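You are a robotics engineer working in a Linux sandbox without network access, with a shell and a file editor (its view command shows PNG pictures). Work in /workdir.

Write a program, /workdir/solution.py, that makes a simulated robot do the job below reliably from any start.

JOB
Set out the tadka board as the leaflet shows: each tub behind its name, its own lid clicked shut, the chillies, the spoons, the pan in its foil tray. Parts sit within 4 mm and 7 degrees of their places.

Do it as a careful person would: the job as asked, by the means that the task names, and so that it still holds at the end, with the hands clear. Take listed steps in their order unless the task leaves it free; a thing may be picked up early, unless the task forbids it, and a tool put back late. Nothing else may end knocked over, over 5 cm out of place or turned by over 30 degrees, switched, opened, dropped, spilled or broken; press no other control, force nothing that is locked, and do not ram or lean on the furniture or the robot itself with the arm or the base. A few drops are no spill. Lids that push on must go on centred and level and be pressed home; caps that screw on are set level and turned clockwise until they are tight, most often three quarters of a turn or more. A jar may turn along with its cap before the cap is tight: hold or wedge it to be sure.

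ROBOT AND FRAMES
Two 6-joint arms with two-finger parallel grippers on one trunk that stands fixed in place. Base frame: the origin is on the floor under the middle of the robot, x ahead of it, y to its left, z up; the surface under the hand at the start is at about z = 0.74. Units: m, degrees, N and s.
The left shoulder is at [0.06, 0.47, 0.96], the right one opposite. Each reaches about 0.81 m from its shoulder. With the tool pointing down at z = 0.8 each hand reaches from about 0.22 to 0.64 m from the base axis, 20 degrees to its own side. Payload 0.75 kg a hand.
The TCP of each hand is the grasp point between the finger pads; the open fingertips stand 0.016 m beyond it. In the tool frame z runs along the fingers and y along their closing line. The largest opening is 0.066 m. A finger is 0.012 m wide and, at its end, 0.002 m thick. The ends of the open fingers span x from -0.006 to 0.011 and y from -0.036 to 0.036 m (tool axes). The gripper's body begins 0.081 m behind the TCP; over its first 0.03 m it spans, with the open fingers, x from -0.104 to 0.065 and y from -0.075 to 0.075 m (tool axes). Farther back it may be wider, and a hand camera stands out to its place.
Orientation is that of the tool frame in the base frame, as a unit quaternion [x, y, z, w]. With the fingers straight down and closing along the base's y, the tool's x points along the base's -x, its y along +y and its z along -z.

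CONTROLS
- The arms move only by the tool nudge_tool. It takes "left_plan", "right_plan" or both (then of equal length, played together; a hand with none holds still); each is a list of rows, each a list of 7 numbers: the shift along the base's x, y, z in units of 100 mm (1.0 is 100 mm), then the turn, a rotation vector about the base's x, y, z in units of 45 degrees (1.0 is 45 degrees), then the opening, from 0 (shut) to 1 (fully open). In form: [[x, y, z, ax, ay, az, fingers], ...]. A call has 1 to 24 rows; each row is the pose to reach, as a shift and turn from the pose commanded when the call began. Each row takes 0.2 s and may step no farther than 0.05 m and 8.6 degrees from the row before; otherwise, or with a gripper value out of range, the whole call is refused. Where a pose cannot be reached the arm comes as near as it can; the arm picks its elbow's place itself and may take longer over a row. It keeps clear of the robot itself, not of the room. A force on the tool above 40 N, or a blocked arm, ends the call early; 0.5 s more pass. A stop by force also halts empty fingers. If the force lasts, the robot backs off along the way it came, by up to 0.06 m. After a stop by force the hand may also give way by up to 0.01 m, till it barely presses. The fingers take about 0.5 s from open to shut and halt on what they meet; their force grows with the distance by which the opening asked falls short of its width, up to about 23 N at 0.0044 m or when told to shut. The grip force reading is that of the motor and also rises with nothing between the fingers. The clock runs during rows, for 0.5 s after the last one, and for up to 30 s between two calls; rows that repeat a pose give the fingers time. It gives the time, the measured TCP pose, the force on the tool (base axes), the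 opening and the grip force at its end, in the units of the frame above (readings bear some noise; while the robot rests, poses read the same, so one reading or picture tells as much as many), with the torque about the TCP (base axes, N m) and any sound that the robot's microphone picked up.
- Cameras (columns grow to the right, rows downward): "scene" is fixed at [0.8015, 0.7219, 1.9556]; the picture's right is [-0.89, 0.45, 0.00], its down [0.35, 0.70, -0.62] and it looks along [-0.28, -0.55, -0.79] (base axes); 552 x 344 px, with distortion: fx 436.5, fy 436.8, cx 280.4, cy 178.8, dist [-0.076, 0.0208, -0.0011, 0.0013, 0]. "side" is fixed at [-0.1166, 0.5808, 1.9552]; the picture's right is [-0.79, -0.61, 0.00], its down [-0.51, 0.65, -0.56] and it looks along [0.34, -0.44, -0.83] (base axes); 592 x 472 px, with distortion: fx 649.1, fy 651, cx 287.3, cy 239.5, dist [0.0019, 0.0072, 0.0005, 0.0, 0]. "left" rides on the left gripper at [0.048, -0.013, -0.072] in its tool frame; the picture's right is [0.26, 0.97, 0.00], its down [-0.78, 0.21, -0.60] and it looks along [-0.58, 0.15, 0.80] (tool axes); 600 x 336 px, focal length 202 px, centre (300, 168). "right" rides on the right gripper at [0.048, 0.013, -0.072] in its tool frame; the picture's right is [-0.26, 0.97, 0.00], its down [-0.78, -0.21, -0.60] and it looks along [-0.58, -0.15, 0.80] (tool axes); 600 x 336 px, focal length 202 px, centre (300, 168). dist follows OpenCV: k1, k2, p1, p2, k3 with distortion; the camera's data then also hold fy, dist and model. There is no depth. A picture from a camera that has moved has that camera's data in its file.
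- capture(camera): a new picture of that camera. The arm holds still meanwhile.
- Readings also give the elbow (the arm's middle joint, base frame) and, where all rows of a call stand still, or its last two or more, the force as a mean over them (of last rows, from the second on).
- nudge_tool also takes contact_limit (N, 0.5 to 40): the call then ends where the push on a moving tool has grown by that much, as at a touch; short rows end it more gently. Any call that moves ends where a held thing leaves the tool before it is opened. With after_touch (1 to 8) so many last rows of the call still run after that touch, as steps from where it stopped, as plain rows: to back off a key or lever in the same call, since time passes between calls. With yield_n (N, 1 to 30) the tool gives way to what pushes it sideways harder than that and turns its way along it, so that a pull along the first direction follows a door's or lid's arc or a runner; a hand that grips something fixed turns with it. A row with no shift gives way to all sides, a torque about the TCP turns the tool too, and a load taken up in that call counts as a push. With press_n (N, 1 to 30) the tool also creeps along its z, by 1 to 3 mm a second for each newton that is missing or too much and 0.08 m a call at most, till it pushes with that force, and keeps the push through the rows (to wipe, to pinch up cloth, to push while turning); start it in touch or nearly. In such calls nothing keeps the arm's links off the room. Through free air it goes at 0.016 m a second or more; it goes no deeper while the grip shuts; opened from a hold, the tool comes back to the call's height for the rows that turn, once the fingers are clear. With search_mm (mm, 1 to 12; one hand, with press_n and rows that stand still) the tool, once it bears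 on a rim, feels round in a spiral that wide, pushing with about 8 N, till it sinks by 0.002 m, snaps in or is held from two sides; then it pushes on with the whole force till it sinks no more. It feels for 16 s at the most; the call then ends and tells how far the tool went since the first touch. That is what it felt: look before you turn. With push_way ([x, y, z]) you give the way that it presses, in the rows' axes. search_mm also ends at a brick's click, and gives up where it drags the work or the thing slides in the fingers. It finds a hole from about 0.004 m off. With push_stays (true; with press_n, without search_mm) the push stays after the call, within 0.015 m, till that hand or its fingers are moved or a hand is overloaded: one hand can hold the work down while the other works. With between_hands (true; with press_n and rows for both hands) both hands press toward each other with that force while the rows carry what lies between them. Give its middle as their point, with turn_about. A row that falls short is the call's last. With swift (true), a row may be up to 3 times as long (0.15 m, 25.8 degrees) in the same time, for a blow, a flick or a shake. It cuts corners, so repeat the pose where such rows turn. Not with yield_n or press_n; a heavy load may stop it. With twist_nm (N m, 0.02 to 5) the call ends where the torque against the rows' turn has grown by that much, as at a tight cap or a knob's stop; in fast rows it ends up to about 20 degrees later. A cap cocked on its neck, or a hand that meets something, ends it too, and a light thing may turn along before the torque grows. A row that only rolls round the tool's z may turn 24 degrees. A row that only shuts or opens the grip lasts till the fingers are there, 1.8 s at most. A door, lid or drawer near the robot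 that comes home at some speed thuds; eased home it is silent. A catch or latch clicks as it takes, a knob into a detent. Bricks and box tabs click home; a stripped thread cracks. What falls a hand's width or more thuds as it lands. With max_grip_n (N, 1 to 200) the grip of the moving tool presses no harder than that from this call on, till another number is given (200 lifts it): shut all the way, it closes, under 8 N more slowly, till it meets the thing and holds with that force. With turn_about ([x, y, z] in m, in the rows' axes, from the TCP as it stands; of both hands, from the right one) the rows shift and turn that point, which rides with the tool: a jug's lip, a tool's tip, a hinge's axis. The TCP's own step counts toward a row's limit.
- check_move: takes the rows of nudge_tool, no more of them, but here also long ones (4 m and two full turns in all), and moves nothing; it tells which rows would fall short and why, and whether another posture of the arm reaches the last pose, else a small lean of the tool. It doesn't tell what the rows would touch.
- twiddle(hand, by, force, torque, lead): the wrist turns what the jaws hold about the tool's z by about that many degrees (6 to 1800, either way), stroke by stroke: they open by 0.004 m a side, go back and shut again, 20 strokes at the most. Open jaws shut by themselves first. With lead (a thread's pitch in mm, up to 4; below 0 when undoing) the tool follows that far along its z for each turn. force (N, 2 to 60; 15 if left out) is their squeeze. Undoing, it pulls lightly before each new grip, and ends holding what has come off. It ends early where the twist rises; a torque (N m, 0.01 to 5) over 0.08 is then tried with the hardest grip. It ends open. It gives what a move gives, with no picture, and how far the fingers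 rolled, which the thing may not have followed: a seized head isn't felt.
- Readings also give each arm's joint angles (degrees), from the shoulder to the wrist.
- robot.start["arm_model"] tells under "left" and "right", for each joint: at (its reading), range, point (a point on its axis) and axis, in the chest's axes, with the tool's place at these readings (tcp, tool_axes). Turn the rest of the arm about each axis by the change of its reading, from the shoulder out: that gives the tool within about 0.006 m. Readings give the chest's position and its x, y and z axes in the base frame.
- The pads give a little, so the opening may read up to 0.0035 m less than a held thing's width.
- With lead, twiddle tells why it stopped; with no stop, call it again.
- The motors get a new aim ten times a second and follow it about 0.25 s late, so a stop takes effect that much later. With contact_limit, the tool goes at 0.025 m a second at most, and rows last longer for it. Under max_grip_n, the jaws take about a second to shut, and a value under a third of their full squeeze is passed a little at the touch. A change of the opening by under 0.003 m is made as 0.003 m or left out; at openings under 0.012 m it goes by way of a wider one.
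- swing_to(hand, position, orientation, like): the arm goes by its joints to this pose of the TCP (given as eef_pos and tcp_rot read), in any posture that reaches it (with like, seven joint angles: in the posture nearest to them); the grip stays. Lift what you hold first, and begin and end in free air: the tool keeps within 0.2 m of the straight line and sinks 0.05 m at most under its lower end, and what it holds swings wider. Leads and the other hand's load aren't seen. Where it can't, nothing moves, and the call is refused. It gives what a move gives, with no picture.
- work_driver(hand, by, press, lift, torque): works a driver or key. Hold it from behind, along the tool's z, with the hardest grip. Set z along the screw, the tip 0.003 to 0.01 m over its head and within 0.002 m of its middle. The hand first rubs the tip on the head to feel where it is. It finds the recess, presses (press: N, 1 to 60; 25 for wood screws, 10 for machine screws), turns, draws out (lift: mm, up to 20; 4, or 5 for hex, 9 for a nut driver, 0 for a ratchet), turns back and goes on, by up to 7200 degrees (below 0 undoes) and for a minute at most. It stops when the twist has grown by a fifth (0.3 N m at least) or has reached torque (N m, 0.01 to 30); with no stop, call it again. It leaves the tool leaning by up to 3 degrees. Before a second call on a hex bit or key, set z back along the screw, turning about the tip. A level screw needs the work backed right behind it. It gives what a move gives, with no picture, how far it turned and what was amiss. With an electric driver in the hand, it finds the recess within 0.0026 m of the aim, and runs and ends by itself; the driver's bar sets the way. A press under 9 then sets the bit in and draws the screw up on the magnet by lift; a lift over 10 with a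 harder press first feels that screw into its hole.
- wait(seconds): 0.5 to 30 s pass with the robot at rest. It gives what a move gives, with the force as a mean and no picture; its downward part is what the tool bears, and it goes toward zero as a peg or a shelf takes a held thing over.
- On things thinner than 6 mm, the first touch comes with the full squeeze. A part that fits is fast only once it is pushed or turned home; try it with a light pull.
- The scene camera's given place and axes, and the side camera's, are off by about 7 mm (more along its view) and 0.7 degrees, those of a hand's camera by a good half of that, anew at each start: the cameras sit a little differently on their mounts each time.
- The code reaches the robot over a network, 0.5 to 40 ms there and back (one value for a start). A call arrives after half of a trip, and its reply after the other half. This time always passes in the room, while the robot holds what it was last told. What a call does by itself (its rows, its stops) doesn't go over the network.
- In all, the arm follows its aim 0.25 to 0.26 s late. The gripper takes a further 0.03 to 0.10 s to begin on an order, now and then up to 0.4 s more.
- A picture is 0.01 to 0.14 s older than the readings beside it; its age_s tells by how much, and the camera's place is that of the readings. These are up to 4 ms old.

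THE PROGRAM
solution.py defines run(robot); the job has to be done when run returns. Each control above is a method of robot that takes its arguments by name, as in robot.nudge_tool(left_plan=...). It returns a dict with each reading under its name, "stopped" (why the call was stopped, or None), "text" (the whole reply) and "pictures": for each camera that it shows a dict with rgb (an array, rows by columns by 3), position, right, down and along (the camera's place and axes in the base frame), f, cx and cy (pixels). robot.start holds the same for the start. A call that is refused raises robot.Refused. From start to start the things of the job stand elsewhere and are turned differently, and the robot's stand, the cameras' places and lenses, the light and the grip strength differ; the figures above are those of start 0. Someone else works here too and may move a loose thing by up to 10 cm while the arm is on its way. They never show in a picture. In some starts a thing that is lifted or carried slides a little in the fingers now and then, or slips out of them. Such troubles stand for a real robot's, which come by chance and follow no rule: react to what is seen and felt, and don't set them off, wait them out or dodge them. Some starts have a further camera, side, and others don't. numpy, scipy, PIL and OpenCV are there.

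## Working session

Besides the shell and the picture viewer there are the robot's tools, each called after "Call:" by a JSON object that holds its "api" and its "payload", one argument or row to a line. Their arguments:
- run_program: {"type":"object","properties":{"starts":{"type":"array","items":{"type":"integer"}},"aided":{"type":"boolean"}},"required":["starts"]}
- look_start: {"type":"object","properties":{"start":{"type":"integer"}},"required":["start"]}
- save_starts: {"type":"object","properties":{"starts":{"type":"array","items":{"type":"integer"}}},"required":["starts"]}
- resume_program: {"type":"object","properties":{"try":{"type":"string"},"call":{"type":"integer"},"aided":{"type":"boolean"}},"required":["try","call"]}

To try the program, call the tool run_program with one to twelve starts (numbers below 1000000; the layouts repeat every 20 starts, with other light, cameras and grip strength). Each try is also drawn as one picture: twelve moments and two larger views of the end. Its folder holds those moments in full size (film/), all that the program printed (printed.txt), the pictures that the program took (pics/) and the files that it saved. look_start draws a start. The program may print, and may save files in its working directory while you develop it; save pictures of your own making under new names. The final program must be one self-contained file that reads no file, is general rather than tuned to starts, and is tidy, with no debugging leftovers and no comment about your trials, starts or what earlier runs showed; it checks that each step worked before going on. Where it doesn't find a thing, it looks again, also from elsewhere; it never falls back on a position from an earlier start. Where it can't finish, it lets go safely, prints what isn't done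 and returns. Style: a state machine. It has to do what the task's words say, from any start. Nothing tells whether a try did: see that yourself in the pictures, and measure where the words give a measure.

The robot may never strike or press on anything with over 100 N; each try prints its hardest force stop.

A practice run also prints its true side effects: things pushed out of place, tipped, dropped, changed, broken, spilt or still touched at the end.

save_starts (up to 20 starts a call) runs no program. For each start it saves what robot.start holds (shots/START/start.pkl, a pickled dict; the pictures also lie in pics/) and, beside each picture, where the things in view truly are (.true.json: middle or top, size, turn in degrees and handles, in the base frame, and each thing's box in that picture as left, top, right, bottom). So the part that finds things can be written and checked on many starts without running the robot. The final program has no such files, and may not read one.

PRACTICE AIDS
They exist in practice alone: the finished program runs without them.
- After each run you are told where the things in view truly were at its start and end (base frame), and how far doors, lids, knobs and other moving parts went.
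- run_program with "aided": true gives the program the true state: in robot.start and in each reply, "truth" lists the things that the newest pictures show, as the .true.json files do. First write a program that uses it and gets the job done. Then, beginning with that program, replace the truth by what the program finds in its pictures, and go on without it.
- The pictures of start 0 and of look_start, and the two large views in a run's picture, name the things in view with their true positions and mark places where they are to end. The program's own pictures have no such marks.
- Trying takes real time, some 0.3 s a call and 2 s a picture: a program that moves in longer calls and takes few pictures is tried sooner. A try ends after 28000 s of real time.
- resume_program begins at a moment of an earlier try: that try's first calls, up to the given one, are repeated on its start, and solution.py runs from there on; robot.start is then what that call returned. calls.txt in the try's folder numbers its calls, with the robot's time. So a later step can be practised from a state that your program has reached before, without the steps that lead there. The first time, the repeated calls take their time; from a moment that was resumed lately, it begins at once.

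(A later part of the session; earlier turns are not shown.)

```bash
cd /workdir && cat src/30_arm.py src/40_find.py
```

```text
# ----------------------------------------------------------------------------------------------
# The arms: where they truly are, and how to bring their soft joints to a pose.
# ----------------------------------------------------------------------------------------------
def kalman(covariance, jacobian, miss, noise):
    """The correction of a filter's state for one measurement, and the covariance after it."""
    gain = np.linalg.solve(jacobian @ covariance @ jacobian.T + noise, jacobian @ covariance).T
    keep = np.eye(len(covariance)) - gain @ jacobian
    return gain @ miss, keep @ covariance @ keep.T + gain @ noise @ gain.T


def lever(offset):
    """Carries a twist over to a point that lies this offset away."""
    matrix = np.eye(6)
    matrix[3:, :3] = np.cross(np.eye(3), offset).T
    return matrix


def read_tool(hand, reply):
    return pose(reply[hand + "_eef_pos"], Rotation.from_quat(reply[hand + "_tcp_rot"]).as_matrix())


def read_camera(picture):
    axes = np.array([picture["right"], picture["down"], picture["along"]]).T
    return pose(picture["position"], Rotation.from_matrix(axes).as_matrix())


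class Calibration:
    """Learns the errors of joint readings, arm bases and camera mounts, and where the board lies."""
    FIRST = {"left": 0, "right": 18}
    BOARD = slice(36, 39)

    def __init__(self, start):
        self.mounts = {hand: inverse(read_tool(hand, start)) @ read_camera(start["pictures"][hand])
                       for hand in SIDES}
        self.state = np.zeros(39)
        joints = np.array([0.9, 0.7, 0.7, 2.8, 1.0, 1.5]) * DEG
        base = np.r_[[0.3 * DEG] * 3, [1.5 * MM] * 3]
        mount = np.r_[[0.4 * DEG] * 3, 4 * MM, 4 * MM, 7 * MM]
        self.covariance = np.diag(np.r_[joints, base, mount, joints, base, mount, 1, 1, 1] ** 2)
        self.loosen_board(0.0)

    def errors(self, hand):
        """The joint offsets, the base's twist and the mount's twist."""
        return self.state[self.FIRST[hand]:][:18].reshape(3, 6)

    @property
    def board(self):
        x, y, yaw = self.state[self.BOARD]
        return pose([x, y, BOARD_TOP], rot_z(yaw))

    def loosen_board(self, shift, place=None):
        """Keeps what was learnt so far, but allows that the board has moved by about this much."""
        if place is not None:
            self.state[self.BOARD] = place[0, 3], place[1, 3], yaw_of(place)
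        self.covariance[self.BOARD, self.BOARD] += np.diag([shift, shift, shift / 0.15]) ** 2
        self.prior, self.information, self.sightings = self.state.copy(), np.linalg.inv(self.covariance), []

    def base(self, hand):
        return twisted(np.eye(4), self.errors(hand)[1], shoulder(hand))

    def tool(self, hand, q):
        return self.base(hand) @ forward(hand, q + self.errors(hand)[0])[0]

    def joints(self, hand, tool):
        return joints_for(hand, inverse(self.base(hand)) @ tool) - self.errors(hand)[0]

    def mount(self, hand):
        return twisted(self.mounts[hand], self.errors(hand)[2], self.mounts[hand][:3, 3])

    def camera(self, hand, q):
        return self.tool(hand, q) @ self.mount(hand)

    def camera_jacobian(self, hand, q, mount_only=False):
        tool, joints = forward(hand, q + self.errors(hand)[0])
        eye = self.camera(hand, q)[:3, 3]
        jacobian = np.zeros((6, len(self.state)))
        block = jacobian[:, self.FIRST[hand]:][:, :18]
        block[:, 12:] = np.kron(np.eye(2), tool[:3, :3])
        if not mount_only:
            block[:, :6] = lever(eye - tool[:3, 3]) @ joints
            block[:, 6:12] = lever(eye - shoulder(hand))
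            jacobian[:, self.BOARD] = -lever(eye - self.board[:3, 3])[:, [3, 4, 2]]
        return jacobian

    def doubt(self, hand, q):
        """The covariance of the camera's twist against the board."""
        jacobian = self.camera_jacobian(hand, q)
        return jacobian @ self.covariance @ jacobian.T

    def learn(self, view, fit, mount_only=False):
        """Takes in the board, or the hand's own fingers, as fitted in a view."""
        hand, q, carry = view.hand, view.q, lever(view.eye - fit.centre)
        noise = 2 * carry @ fit.covariance @ carry.T + spread(0.08 * DEG, 0.3 * MM)
        if not mount_only:
            miss = twist_between(self.camera(hand, q), self.board @ inverse(fit.place) @ view.camera)
            if miss @ np.linalg.solve(self.doubt(hand, q) + noise, miss) > 60:
                self.loosen_board(norm(miss[3:]) + 0.15 * norm(miss[:3]))
        else:
            turn = np.kron(np.eye(2), self.tool(hand, q)[:3, :3])
            noise = turn @ noise @ turn.T
        self.sightings.append((hand, q, mount_only, inverse(fit.place) @ view.camera, np.linalg.inv(noise)))
        for round_ in range(3):
            normal, pull = self.information.copy(), self.information @ (self.prior - self.state)
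            for hand, q, mount_only, camera, information in self.sightings:
                landmark = self.tool(hand, q) if mount_only else self.board
                miss = twist_between(self.camera(hand, q), landmark @ camera)
                trust = 1 / max(1.0, miss @ information @ miss / 20) if round_ else 1.0
                jacobian = self.camera_jacobian(hand, q, mount_only)
                normal += trust * jacobian.T @ information @ jacobian
                pull += trust * jacobian.T @ information @ miss
            self.covariance = np.linalg.inv(normal)
            self.state = self.state + self.covariance @ pull


class Servo:
    """Tracks the pose that an arm is told to hold, and how far each joint sags and trails behind it."""
    SAG = np.array([0.0, -1.0, -0.5, 0.0, 0.25, 0.0]) * DEG
    PLAY = np.array([0.1, 0.76, 0.47, 0.15, 0.2, 0.11]) * DEG
    STILL = 0.1 * DEG
    STIFFNESS = np.array([43.0, 265.0, 227.0, 10.0, 37.0, 10.0])

    def __init__(self, hand, q):
        self.hand = hand
        self.sag, self.play = self.SAG.copy(), self.PLAY.copy()
        self.aim = forward(hand, q + self.sag)[0]
        self.covariance = np.diag(np.r_[[0.7 * DEG] * 3, [4 * MM] * 3, 0.5 * self.PLAY, 0.2 * self.PLAY] ** 2)

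    def aim_for(self, q, change):
        """What to ask for so that the joints, moving by `change`, come to rest at q."""
        return forward(self.hand, q + self.sag + self.play * np.clip(change / self.STILL, -1, 1))[0]

    def loosen(self, sag=0.0, aim=0.0):
        self.covariance += np.diag(np.r_[np.zeros(3), [aim] * 3, sag * self.PLAY, np.zeros(6)] ** 2)

    def lose_track(self, q):
        self.aim = forward(self.hand, q + self.sag)[0]
        self.loosen(aim=6 * MM)

    def learn(self, q, change, travel):
        """Takes in where the joints came to rest in free air after a last move by `change`."""
        self.loosen(sag=0.05 + 0.7 * math.sqrt(travel))
        lag = joints_for(self.hand, self.aim) - q - self.sag
        moved = np.abs(change) > 1.5 * self.STILL
        way = np.where(moved, np.sign(change), np.sign(lag))
        taut = moved | (np.abs(lag) > self.play)
        if np.abs(lag).max() > 4 * DEG:
            self.lose_track(q)
            return
        if not taut.any():
            return
        per_twist = np.linalg.pinv(forward(self.hand, q)[1], 0.01)
        noise = per_twist @ spread(0.14 * DEG, 0.5 * MM) @ per_twist.T + np.eye(6) * (0.03 * DEG) ** 2
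        jacobian = np.c_[-per_twist[:, :3] @ self.aim[:3, :3], -per_twist[:, 3:], np.eye(6), np.diag(way)]
        step, self.covariance = kalman(self.covariance, jacobian[taut], (lag - way * self.play)[taut],
                                       noise[np.ix_(taut, taut)])
        self.aim = pose(self.aim[:3, 3] + step[3:6], self.aim[:3, :3] @ from_rotvec(step[:3]))
        self.sag = self.sag + step[6:12]
        self.play = np.clip(self.play + step[12:], 0.4 * self.PLAY, 2 * self.PLAY)


def heading_of(hand, tool):
    """The tool's heading, counted so that the wrist needn't pass its stop between two headings."""
    x, y, _ = tool[:3, 3] - shoulder(hand)
    outward = math.atan2(y, x)
    return outward + wrap(yaw_of(tool[:3, :3] @ rot_y(math.pi)) - outward)


def between(hand, first, second, share):
    """A pose on the straight way between two, with heading and lean changing evenly."""
    headings = [heading_of(hand, tool) for tool in (first, second)]
    leans = [pose(tool[:3, 3], rot_z(-heading) @ tool[:3, :3]) for tool, heading in zip((first, second), headings)]
    middle = blend(*leans, share)
    return pose(middle[:3, 3], rot_z(headings[0] + share * (headings[1] - headings[0])) @ middle[:3, :3])


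def steps_along(hand, corners, stride):
    """Poses along the corners, at most a stride apart, that set out and arrive gently."""
    lengths = []
    for first, second in zip(corners, corners[1:]):
        turn = abs(heading_of(hand, second) - heading_of(hand, first))
        turn += abs(tilt_of(second) - tilt_of(first))
        twist = twist_between(first, second)
        lengths.append(max(norm(twist[3:]) / stride, max(turn, norm(twist[:3])) / min(6 * DEG, 5 * stride)))
    steps = []
    for first, second, length in zip(corners, corners[1:], lengths):
        count = math.ceil(length + 1) if length > 1 else 1
        pace = np.minimum(1.0, 0.5 * np.minimum(np.arange(count) + 1, count - np.arange(count)))
        steps += [between(hand, first, second, share) for share in np.cumsum(pace) / pace.sum()]
    return steps


class Setback(Exception):
    """A step has not worked."""


class Arm:
    """One arm, moved in true coordinates."""

    def __init__(self, robot, hand, calibration):
        self.robot, self.hand, self.calibration = robot, hand, calibration
        self.sounds = []
        self.read(robot.start)
        self.servo = Servo(hand, self.q)
        self.opening = self.width

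    def read(self, reply):
        side = -SIDES[self.hand]
        angles = np.radians(reply[self.hand + "_joint angles"])[[0, 1, 3, 4, 5, 6]] * [side, 1, 1, side, 1, side]
        tool, jacobian = forward(self.hand, angles)
        weights = np.r_[[0.7] * 3, [12.0] * 3]
        jacobian, miss = jacobian * weights[:, None], twist_between(tool, read_tool(self.hand, reply)) * weights
        self.q = angles + np.linalg.solve(jacobian.T @ jacobian + np.eye(6), jacobian.T @ miss)
        self.width = reply[self.hand + "_gripper_width"]
        self.reply = reply
        if reply.get("heard"):
            self.sounds.append(str(reply["heard"]))

    def clicked(self):
        return any("snap" in sound or "click" in sound for sound in self.sounds)

    @property
    def tool(self):
        return self.calibration.tool(self.hand, self.q)

    def joints(self, tools):
        return self.calibration.joints(self.hand, np.asarray(tools))

    def can_follow(self, tools):
        joints = self.joints(tools)
        return slack(joints).min() > 0 and np.abs(np.diff(joints, axis=0)).max(initial=0) < 40 * DEG

    def aims_along(self, tools):
        joints = np.vstack([self.q, self.joints(tools)])
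        changes = np.diff(joints, axis=0)
        for k in range(1, len(changes)):
            changes[k] += 0.7 * np.clip(changes[k - 1], -self.servo.STILL, self.servo.STILL)
        return [self.servo.aim_for(q, change) for q, change in zip(joints[1:], changes)], changes[-1]

    def rows(self, aims):
        share = min(1.0, self.opening / FULL_OPENING)
        twists = [twist_between(self.servo.aim, aim) for aim in aims]
        return [np.r_[twist[3:] / 0.1, twist[:3] / (45 * DEG), share].tolist() for twist in twists]

    def send(self, aims, **options):
        """Plays the aims in as many calls as they need."""
        spaced = [self.servo.aim]
        for aim in aims:
            last, twist = spaced[-1], twist_between(spaced[-1], aim)
            count = 1 + int(max(norm(twist[:3]) / (8.4 * DEG), norm(twist[3:]) / 0.048))
            spaced += [blend(last, aim, (k + 1) / count) for k in range(count)]
        del spaced[0]
        while spaced:
            count = min(24, len(spaced))
            while norm(to_rotvec(spaced[count - 1][:3, :3] @ self.servo.aim[:3, :3].T)) > 140 * DEG:
                count -= 1
            batch, spaced = spaced[:count], spaced[count:]
            self.read(self.robot.nudge_tool(**{self.hand + "_plan": self.rows(batch)}, **options))
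            self.servo.aim = batch[-1]
            self.check_reply()

    def check_reply(self):
        if self.reply["stopped"] or "out of reach" in self.reply["text"]:
            self.servo.lose_track(self.q)
            raise Setback(f"the {self.hand} arm was stopped: {self.reply['stopped'] or 'out of reach'}")

    def move(self, *corners, stride=0.03, free=True, **options):
        """Goes along straight lines through the corners. Unless `free`, the tool may touch things."""
        before, tools = self.q, steps_along(self.hand, [self.tool, *corners], stride)
        aims, change = self.aims_along(tools)
        self.send(aims, **options)
        if free:
            if len(tools) <= 2:
                change = self.q - before
            self.servo.learn(self.q, change, np.abs(self.q - before).max())

    def settle(self, target, sideways=0.7 * MM, height=1.2 * MM, tries=4):
        """Corrects the tool till it rests at the target, and tells whether it does."""
        for left in range(tries, -1, -1):
            miss = twist_between(self.tool, target)
            if norm(miss[3:5]) < sideways and abs(miss[5]) < height and norm(miss[:3]) < 1 * DEG:
                return True
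            if left:
                self.move(target)
        return False

    def push_down(self, contact, force):
        """Presses straight down with about this force where the tool, at the pose `contact`, is borne."""
        q = self.joints(contact)
        bend = -force * forward(self.hand, q)[1][5] / self.servo.STIFFNESS
        aim = self.servo.aim_for(q + bend, bend)
        self.send([blend(self.servo.aim, aim, 0.5), aim])

    def relax(self):
        """Asks for the pose that the tool has, so that it stops pushing on what it touches."""
        self.send([self.servo.aim_for(self.q, np.zeros(6))])

    def set_opening(self, opening, rows=1, **options):
        self.opening = opening
        self.send([self.servo.aim] * rows, **options)

    def picture(self):
        return self.robot.capture(camera=self.hand)["pictures"][self.hand]

    def view(self, picture, q):
        """A picture that was taken at these joint angles, with the fingers left out."""
        view = View(picture, self.calibration.camera(self.hand, q), self.hand, q)
        cover_fingers(view, self.calibration.tool(self.hand, q), self.width)
        return view

    def calibrate_mount(self, pictures):
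        view, fit = fit_fingers(pictures, self.calibration.mounts[self.hand])
        view.hand, view.q = self.hand, self.q
        if fit.share > 0.6:
            self.calibration.learn(view, fit, mount_only=True)


def move_together(arms, paths):
    """Takes both tools along their paths in step."""
    aims = [arm.aims_along(path)[0] for arm, path in zip(arms, paths)]
    for first in range(0, len(aims[0]), 24):
        batches = [some[first:first + 24] for some in aims]
        reply = arms[0].robot.nudge_tool(**{arm.hand + "_plan": arm.rows(batch) for arm, batch in zip(arms, batches)})
        for arm, batch in zip(arms, batches):
            arm.read(reply)
            arm.servo.aim = batch[-1]
        if reply["stopped"]:
            for arm in arms:
                arm.servo.lose_track(arm.q)
            return


# ----------------------------------------------------------------------------------------------
# Finding a thing anywhere on the table.
# ----------------------------------------------------------------------------------------------
TABLE_AREA = np.array([[0.18, -0.62], [0.82, 0.62]])
SIGHT = 0.45


def area_round(point, reach):
    return np.clip([point[:2] - reach, point[:2] + reach], *TABLE_AREA)


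def clearance(points, solids):
    return np.min([solid.distance(points) for solid in solids] + [np.ones(points.shape[:-1])], 0)


def likely_places(thing, views, solids, rest, height, area, count):
    """The poses, lying in this way, at which the thing's outline best agrees with the views."""
    xs, ys = (np.arange(low, high + thing.grain, thing.grain) for low, high in area.T)
    grid = np.stack(np.meshgrid(xs, ys, [height], indexing="ij"), -1).reshape(-1, 3)
    vacant = clearance(grid + UP * apply(rest.attitude, thing.middle)[2], solids) > 0
    yaws = np.arange(rest.yaws) * rest.period / rest.yaws
    outline = thing.shape(thing.typical_eye).placed(rest.attitude)
    outline = outline[outline.points[:, 2] >= rest.hidden].thinned(30 + round(200 * thing.reach))
    few = outline.thinned(7)
    total, weight = np.zeros((2, len(grid), len(yaws)), np.float32)
    for view in views:
        slopes = view.slopes(outline.paint, 0.5 * thing.grain / MM)
        offsets = view.eye - grid
        distances = np.linalg.norm(offsets, axis=1)
        ahead = vacant & (-offsets @ view.camera[:3, 2] > 0.4 * distances) & (distances < SIGHT + thing.reach)
        cells, turns = np.nonzero(ahead[:, None] & (total > 0.15 * (weight - 0.6)))
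        for first in range(0, len(cells), 8000):
            cell, turn = cells[first:first + 8000], turns[first:first + 8000]
            facing = np.arctan2(offsets[cell, 1], offsets[cell, 0]) if rest.yaws == 1 else yaws[turn]
            agreed, seen = sweep(view, slopes, few, grid[cell], facing)
            hopeful = agreed > 0.17 * seen
            agreed[hopeful], seen[hopeful] = sweep(view, slopes, outline, grid[cell[hopeful]], facing[hopeful])
            nearness = np.minimum(1, (0.25 + thing.reach) / distances[cell]) ** 2
            total[cell, turn] += agreed * nearness
            weight[cell, turn] += seen * nearness
    scores = (total - 0.2 * weight) / (weight.max(1, keepdims=True) + 1)
    best = peaks_of(scores.max(1).reshape(len(xs), -1), count)
    return [pose(grid[cell], rot_z(yaws[scores[cell].argmax()])) @ rest.attitude
            for cell in best if scores[cell].max() > 0]


def views_of(thing, place, views, solids, count):
    """The views that show most of the thing from nearest."""
    points = apply(place, thing.shape(thing.typical_eye).thinned(24).points)
    worth = [view.sees(points, solids).mean() / norm(view.eye - points.mean(0)) for view in views]
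    return [views[k] for k in np.argsort(worth)[::-1][:count] if worth[k] > 0.3 / (SIGHT + thing.reach)]


def fit_thing(thing, guess, views, solids, search=0, leeway=None):
    """Fits a thing that rests about as guessed."""
    views = views_of(thing, guess, views, solids, 5)
    if not views:
        return Fit(guess, guess[:3, 3])
    return fit_outline(views, thing.shape, guess, thing.leeway if leeway is None else leeway,
                       apply(guess, thing.middle), search, solids, tries=2)


def find(thing, views, solids, area):
    """The fit of the thing if the views show it in this area, else None."""
    for rest in thing.rests:
        for height in rest.heights:
            fits = []
            for guess in likely_places(thing, views, solids, rest, height, area, 6):
                socket = [Solid(pose(guess[:3, 3]), (0.03, 0.03, rest.hidden))] if rest.hidden > 0 else []
                fits.append(fit_thing(thing, guess, views, solids + socket, 12 if thing.grain > 8 * MM else 0))
            fits.sort(key=lambda fit: -fit.matched / (fit.seen + 60) * min(1, 2 * fit.painted))
            if fits and thing.accepts(fits[0]):
                return fits[0]
    return None
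```

```bash
cd /workdir && cat src/45_scene.py src/50_plan.py src/55_drag.py
```

```text
class Scene:
    """What is known of the table: the board, the parts in the leaflet's order, and what they came on."""

    def __init__(self, calibration):
        self.calibration = calibration
        self.board, self.holder = Board("tadka board"), Holder("spoon holder")
        self.mats = [Mat("mat of the tubs"), Mat("mat of the pan")]
        self.tubs = [Tub(colour) for colour in WELLS]
        self.lids = [Lid(tub) for tub in self.tubs]
        self.chillies = [Chilli(f"{side} chilli", x) for side, x in zip(("left", "middle", "right"), GROOVES)]
        self.spoons = [Spoon("large spoon", SLOTS[0], 129.7, 20.7, 15.0),
                       Spoon("medium spoon", SLOTS[1], 117.6, 14.4, 10.3),
                       Spoon("small spoon", SLOTS[2], 106.2, 9.0, 6.0)]
        self.foil = Foil()
        self.pan = Pan(self.foil)
        self.steps = [self.tubs, self.lids, self.chillies, self.spoons, [self.foil], [self.pan]]
        self.parts = [self.pan, self.foil, *self.tubs, *self.lids, *self.chillies, *self.spoons]
        self.keep_out = []

    def loose_solids(self, *but):
        return [solid for thing in (*self.parts, self.holder) if thing not in but for solid in thing.solids()]

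    def obstacles(self, *but):
        return self.loose_solids(*but) + self.board.solids()[2:] + self.keep_out

    def supports(self):
        table = Solid(pose((0.5, 0, 0)), (1.0, 2.0, TABLE))
        return [table, *self.board.solids()[:1], *(solid for mat in self.mats for solid in mat.solids())]

    def blinds(self, thing):
        """What may hide the thing from a camera."""
        return self.loose_solids(thing) + self.board.solids()[::2]

    def on_board(self, place):
        return self.board.solids()[0].distance(place[:3, 3] * (1, 1, 0) + UP * (BOARD_TOP - 0.01)) < 0

    def board_moved(self, place):
        for part in self.parts:
            if part.place is not None and self.board.place is not None and self.on_board(part.place):
                part.place = place @ inverse(self.board.place) @ part.place
        self.board.place = place

    def watch_board(self, view):
        """Learns what the view tells of the board and the arm; tells whether it showed the board."""
        calibration, board, solids = self.calibration, self.board, self.loose_solids()
        view.camera, fit = calibration.camera(view.hand, view.q), None
        if board.place is not None:
            doubt = 2 * calibration.doubt(view.hand, view.q) + spread(1 * DEG, 4 * MM)
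            fit = fit_outline([view], board.shape, board.place, doubt, view.eye, 30, solids, 3)
            if fit.seen < (60 if fit.share > 0.8 else 120 if fit.share > 0.65 else 200):
                return False
        if fit is None or fit.share <= 0.65:
            fit = find(board, [view], [], TABLE_AREA if fit is None else area_round(board.centre, 0.14))
            if fit is None or fit.seen < 200:
                return False
            calibration.loosen_board(0.1, fit.place)
        calibration.learn(view, fit)
        view.camera = calibration.camera(view.hand, view.q)
        self.board_moved(calibration.board)
        return True

    def note(self, thing, place, views):
        """Records a fitted place; a tub's turn comes from its label, a standing spoon's from its holder."""
        if isinstance(thing, Tub):
            place = thing.read_label(place, views, self.blinds(thing))
            if self.on_board(place):
                self.lids[self.tubs.index(thing)].goal[:2, 3] = (inverse(self.board.place) @ place)[:2, 3]
        elif isinstance(thing, Spoon) and clearance(place[:3, 3], self.holder.solids()) < 5 * MM:
            place = spun(place, wrap(2 * (yaw_of(self.holder.place) - yaw_of(place))) / 2, place[:3, 3])
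        thing.place = place

    def search(self, thing, views, area):
        solids = self.board.solids() if thing is self.holder else self.blinds(thing)
        fit = find(thing, views, solids, area)
        if fit is not None:
            self.note(thing, fit.place, views)

    def search_all(self, views):
        """Finds whatever is missing."""
        for part in self.parts:
            if part.place is None:
                self.search(part, views, TABLE_AREA)
        standing = [spoon for spoon in self.spoons if spoon.place is not None and tilt_of(spoon.place) < 20 * DEG]
        for thing, load in ((self.holder, standing), (self.mats[0], self.tubs + self.lids),
                            (self.mats[1], [self.pan, self.foil, *self.chillies, *standing])):
            centres = [part.centre for part in load if part.place is not None and not self.on_board(part.place)]
            if thing.place is None and centres:
                self.search(thing, views, area_round(np.mean(centres, 0), 0.06))

    def fence_off(self):
        """Keeps the hands out of the space behind the work, where the leaflet leans."""
        back = max(apply(thing.place, thing.points)[:, 0].max()
                   for thing in (self.board, *self.parts) if thing.place is not None)
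        self.keep_out = [Solid(pose((back + 0.11, 0, TABLE - 0.02), rot_y(18 * DEG)), (0.1, 0.55, 0.45))]

    def refit(self, thing, views):
        """Fits the thing near its known place, level or else askew; tells whether it is there."""
        solids = self.blinds(thing)
        leeway = thing.leeway.copy()
        if self.on_board(thing.place):
            leeway[5, 5] = (0.6 * MM) ** 2
        fit = fit_thing(thing, thing.place, views, solids, 20, leeway)
        if fit.share < 0.7:
            askew = fit_thing(thing, thing.place, views, solids, 20, leeway + spread([0.15, 0.15, 0], 5 * MM))
            fit = askew if askew.merit > 1.4 * fit.merit else fit
        if not thing.accepts(fit):
            return False
        self.note(thing, fit.place, views)
        return True

    def check_neighbours(self, part, view):
        """Brings the things round a part up to date; tells whether none of them is plainly gone."""
        all_there, level = True, spread([0, 0, 4 * DEG], [4 * MM, 4 * MM, 0])
        for thing in (self.holder, *self.parts):
            if thing is part or thing.place is None or self.on_board(thing.place):
                continue
            if norm(thing.centre - part.centre) < thing.reach + 0.08:
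                whole = len(thing.shape(apply(inverse(thing.place), view.eye)))
                fit = fit_thing(thing, thing.place, [view], self.blinds(thing), 14, np.minimum(level, thing.leeway))
                if thing.accepts(fit) and fit.seen > 0.5 * whole:
                    thing.place = fit.place
                elif fit.seen > 0.7 * whole and fit.share < 0.3:
                    thing.lose()
                    all_there = False
        return all_there


# ----------------------------------------------------------------------------------------------
# Planning: which hand takes a thing by which grasp, and along which way it goes.
# ----------------------------------------------------------------------------------------------
STANDOFF = 0.05
LEAST_SLACK = 7 * DEG


def room_at(tools, points, needs, solids):
    """For each tool pose, the least spare room between these points of the tool and the solids."""
    world = points @ np.swapaxes(tools[:, :3, :3], 1, 2) + tools[:, None, :3, 3]
    low, high = world.min((0, 1)), world.max((0, 1))
    near = [solid for solid in solids
            if norm(np.clip(solid.place[:3, 3], low, high) - solid.place[:3, 3]) < norm(solid.size) + 0.03]
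    return (clearance(world, near) - needs).min(1)


def freedom(arm, tools):
    """From 0 (not at all) to 1, how freely the arm reaches these poses and those just above and behind."""
    stages = np.array([tools, backed(tools, STANDOFF), raised(tools, 0.06)])
    least = slack(arm.joints(stages)).min(0)
    return np.minimum(1, least / (25 * DEG)) * (least > LEAST_SLACK) * (tools[..., 2, 2] < -0.35)


def ease(arm, tools, gape, supports, obstacles, wanted=True):
    """From 0 (impossible) to 1, how easily the arm takes or leaves something at each of these poses."""
    scores = freedom(arm, tools) * wanted
    able = np.flatnonzero(scores)
    if len(able):
        tools, gripper = tools[able], gripper_points(gape)
        room = np.min([room_at(stage, *gripper, obstacles) for stage in (tools, backed(tools, 0.02), raised(tools, 0.03))]
                      + [room_at(backed(tools, STANDOFF), *gripper_points(FULL_OPENING), obstacles)], 0)
        clear = (room > 0) & (room_at(tools, *gripper, supports) > 0)
        scores[able] *= clear * np.minimum(1, 0.3 + room / (10 * MM))
    return scores


def route(arm, start, target, solids, width, load=()):
    """The corners of the lowest clear way to the target, or None. load: points that the tool carries."""
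    points, needs = gripper_points(width)
    points, needs = np.vstack([points, *load]), np.r_[needs, np.full(len(load), 2 * MM)]
    for height in min(start[2, 3], target[2, 3]) + np.arange(0, 0.25, 0.01):
        first, last = (raised(tool, max(0.0, height - tool[2, 3])) for tool in (start, target))
        middle = between(arm.hand, first, last, 0.5)
        outward = unit((middle[:3, 3] - shoulder(arm.hand)) * (1, 1, 0))
        for detour in [[]] + [[shifted(middle, outward * step)] for step in (0.05, -0.05, 0.1, -0.1, 0.16, -0.16)]:
            corners = [start, first, *detour, last, target]
            if arm.can_follow(steps_along(arm.hand, corners, 0.03)):
                level = np.array([first, *steps_along(arm.hand, corners[1:-1], 0.02)])
                if room_at(level, points, needs, solids).min() > 7 * MM:
                    return [corner for before, corner in zip(corners, corners[1:])
                            if norm(twist_between(before, corner)) > 2 * MM] or [target]
                break
    return None


def viewpoint(point, heading, lean, distance):
    """The tool's pose from which the camera sees the point just below the fingertips."""
    rotation = tool_rotation(heading, lean)
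    return pose(point - rotation @ (CAMERA + distance * rot_y(-22 * DEG) @ UP), rotation)


@dataclass
class Transfer:
    """One hand's way with a part, between two places that are given in the board's frame."""
    arm: Arm
    grasp: np.ndarray
    origin: np.ndarray
    target: np.ndarray


class Planner:
    """Finds the easiest way for a part to its goal, by way of another place if one grasp won't do."""
    GOOD = 0.25

    def __init__(self, scene, arms, part):
        self.scene, self.arms, self.part = scene, arms, part
        self.supports, self.obstacles = scene.supports(), scene.obstacles(part, part.base)

    def eases(self, place, wanted=(True, True)):
        return np.array([ease(arm, place @ self.part.tools, self.part.gape, self.supports, self.obstacles, want)
                         for arm, want in zip(self.arms, wanted)])

    def joined(self, first, second):
        return np.minimum(first, second) ** 0.7 * np.maximum(first, second) ** 0.3 * self.part.liking

    def turns_of(self, place, count):
        return [spun(place, k * 2 * math.pi / count, apply(place, self.part.middle)) for k in range(count)]

    def goals(self):
        goal = self.scene.board.place @ self.part.goal
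        return self.turns_of(goal, 8) if self.part.any_yaw else [goal]

    def stations(self):
        """Places where the part could be set down to take it anew."""
        part = self.part
        if isinstance(part, RoundPart):
            return self.turns_of(part.place, 12)[1:] + (self.turns_of(self.goals()[0], 12) if not part.any_yaw else [])
        rest = min(part.rests, key=lambda rest: norm(rest.attitude[2, :3] - part.place[2, :3]))
        if rest.hidden > 0:
            return []
        places = [pose(apply(mat.place, (x, y, 9 * MM))) @ rest.attitude for mat in self.scene.mats
                  if mat.place is not None for x in np.arange(-2, 3) * 0.045 for y in np.arange(-2, 3) * 0.03]
        return [place for spot in places if clearance(apply(spot, part.middle), self.obstacles) > 0.03
                for place in self.turns_of(spot, 12) if self.has_room(place)]

    def has_room(self, place):
        points = apply(place, self.part.load)
        under = points * (1, 1, 0) + UP * (MAT_TOP - 1 * MM)
        return clearance(points, self.obstacles).min() > 12 * MM and clearance(under, self.supports[2:]).max() < 0

    def options(self):
        """Pairs of a target and how well each arm's grasps serve on the way by it."""
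        here = self.eases(self.part.place)
        liked = here * self.part.liking
        wanted = liked > 0.5 * liked.max() if self.part.any_yaw else here > 0
        options = [(goal, self.joined(here, self.eases(goal, wanted))) for goal in self.goals()]
        if max(scores.max() for _, scores in options) < self.GOOD:
            ends = np.max([self.eases(goal) for goal in self.goals()], 0)
            for station in self.stations():
                there = self.eases(station, (here > 0) | (ends > 0))
                options.append((station, 0.5 * np.minimum(self.joined(here, there), self.joined(there, ends).max())))
        return options

    def plan(self):
        options, part = self.options(), self.part
        scores = np.array([scores for _, scores in options])
        for flat in np.argsort(-scores, axis=None)[:30]:
            option, hand, grasp = np.unravel_index(flat, scores.shape)
            arm, tool, target = self.arms[hand], part.tools[grasp], options[option][0]
            if scores.flat[flat] > 0 and route(arm, part.place @ tool, target @ tool, self.supports + self.obstacles,
                                               part.girth, apply(inverse(tool), part.load)):
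                to_board = inverse(self.scene.board.place)
                return Transfer(arm, tool, to_board @ part.place, to_board @ target)
        return None


class BoardPlanner:
    """Finds where the board is best worked on, and how both hands slide it there."""
    SQUARE = rot_z(-math.pi / 2)
    RIM = np.vstack([Outline().rectangle(-0.145, 0.145, -0.13, 0.13, -0.022, 0.012).points, *Board.clouds])

    def __init__(self, scene, arms):
        self.scene, self.arms = scene, arms
        self.supports = [scene.supports()[0], *scene.supports()[2:]]
        self.obstacles = scene.loose_solids() + scene.keep_out
        feet = [apply(thing.place, thing.clouds[0]) for thing in (scene.board, *scene.mats, *scene.parts)
                if thing.place is not None]
        self.front = np.vstack(feet)[:, 0].min() - 0.03

    def handiness(self, board):
        """The mean share of its grasps by which a part can be brought to its goal on the board."""
        shares = []
        for part in self.scene.parts:
            if part.place is not None and not part.any_yaw:
                arm = min(self.arms, key=lambda arm: norm(part.centre - shoulder(arm.hand)))
                shares.append(freedom(arm, board @ part.goal @ part.tools) @ part.liking / part.liking.sum())
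        return math.exp(np.mean(np.log(np.array(shares or [1.0]) + 0.005)))

    def room(self, places):
        return room_at(np.array(places), self.RIM, 0.0, self.obstacles + self.supports[1:])

    def way_to(self, target):
        """The board's poses on a clear way to the target, turning where there is most room, or None."""
        start = self.scene.board.place
        pivots = target[:3, 3] + [(x, y, 0) for x in (0.0, 0.03) for y in np.arange(-15, 16) * 4 * MM]
        turning = np.min([self.room([pose(pivot, blend(start, target, share)[:3, :3]) for pivot in pivots])
                          for share in np.linspace(0, 1, 13)], 0)
        pivot = pivots[turning.argmax()]
        for corners in ([start, target], [start, pose(pivot, start[:3, :3]), pose(pivot, target[:3, :3]), target]):
            way = [start]
            for first, second in zip(corners, corners[1:]):
                twist = twist_between(first, second)
                count = math.ceil(max(norm(twist[3:]) / (7 * MM), norm(twist[:3]) / (2.5 * DEG)))
                way += [blend(first, second, (k + 1) / count) for k in range(count)]
            room = self.room(way)
            if room.min() > min(room[0], 0.0) - 4 * MM:
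                return way
        return None

    def way(self):
        """The way to a clearly handier place, or None if there is none."""
        start = self.scene.board.place
        places = [pose((x, y, BOARD_TOP), rotation) for rotation in (self.SQUARE, start[:3, :3])
                  for x in self.front + 0.13 + np.arange(8) * 0.02 for y in np.arange(-12, 9) * 0.01
                  if x > 0.36]
        places = [place for place, room in zip(places, self.room(places)) if room > 3 * MM]
        scores = [self.handiness(place) for place in places]
        least = 1.25 * self.handiness(start)
        for k in np.argsort(scores)[::-1]:
            way = self.way_to(places[k]) if scores[k] > least else None
            if way:
                return way
        return None

    def grips(self, way):
        """A grasp for each hand, and the part of the way that they can go; None if there are none."""
        board, chosen = self.scene.board, []
        marks = sorted({*range(0, len(way), 4), len(way) - 1})
        for arm in self.arms:
            scores = [np.ones(len(board.tools))]
            for mark in marks:
                rail = board.body[2].placed(way[mark])
                scores.append(np.minimum(scores[-1], ease(arm, way[mark] @ board.tools, board.gape, self.supports,
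                                                          self.obstacles + [rail], scores[-1] > 0)))
            chosen.append(np.array(scores[1:]) * board.liking)
        points = gripper_points(board.gape)[0][::3]
        for reached in range(len(marks) - 1, 0, -1):
            scores = np.minimum.outer(chosen[0][reached], chosen[1][reached])
            for flat in np.argsort(-scores, axis=None)[:np.count_nonzero(scores)]:
                left, right = (board.tools[k] for k in np.unravel_index(flat, scores.shape))
                gaps = apply(left, points)[:, None] - apply(right, points)
                if norm(left[:3, 3] - right[:3, 3]) > 0.18 and np.linalg.norm(gaps, axis=-1).min() > 0.06:
                    return (left, right), way[:marks[reached] + 1]
        return None
```

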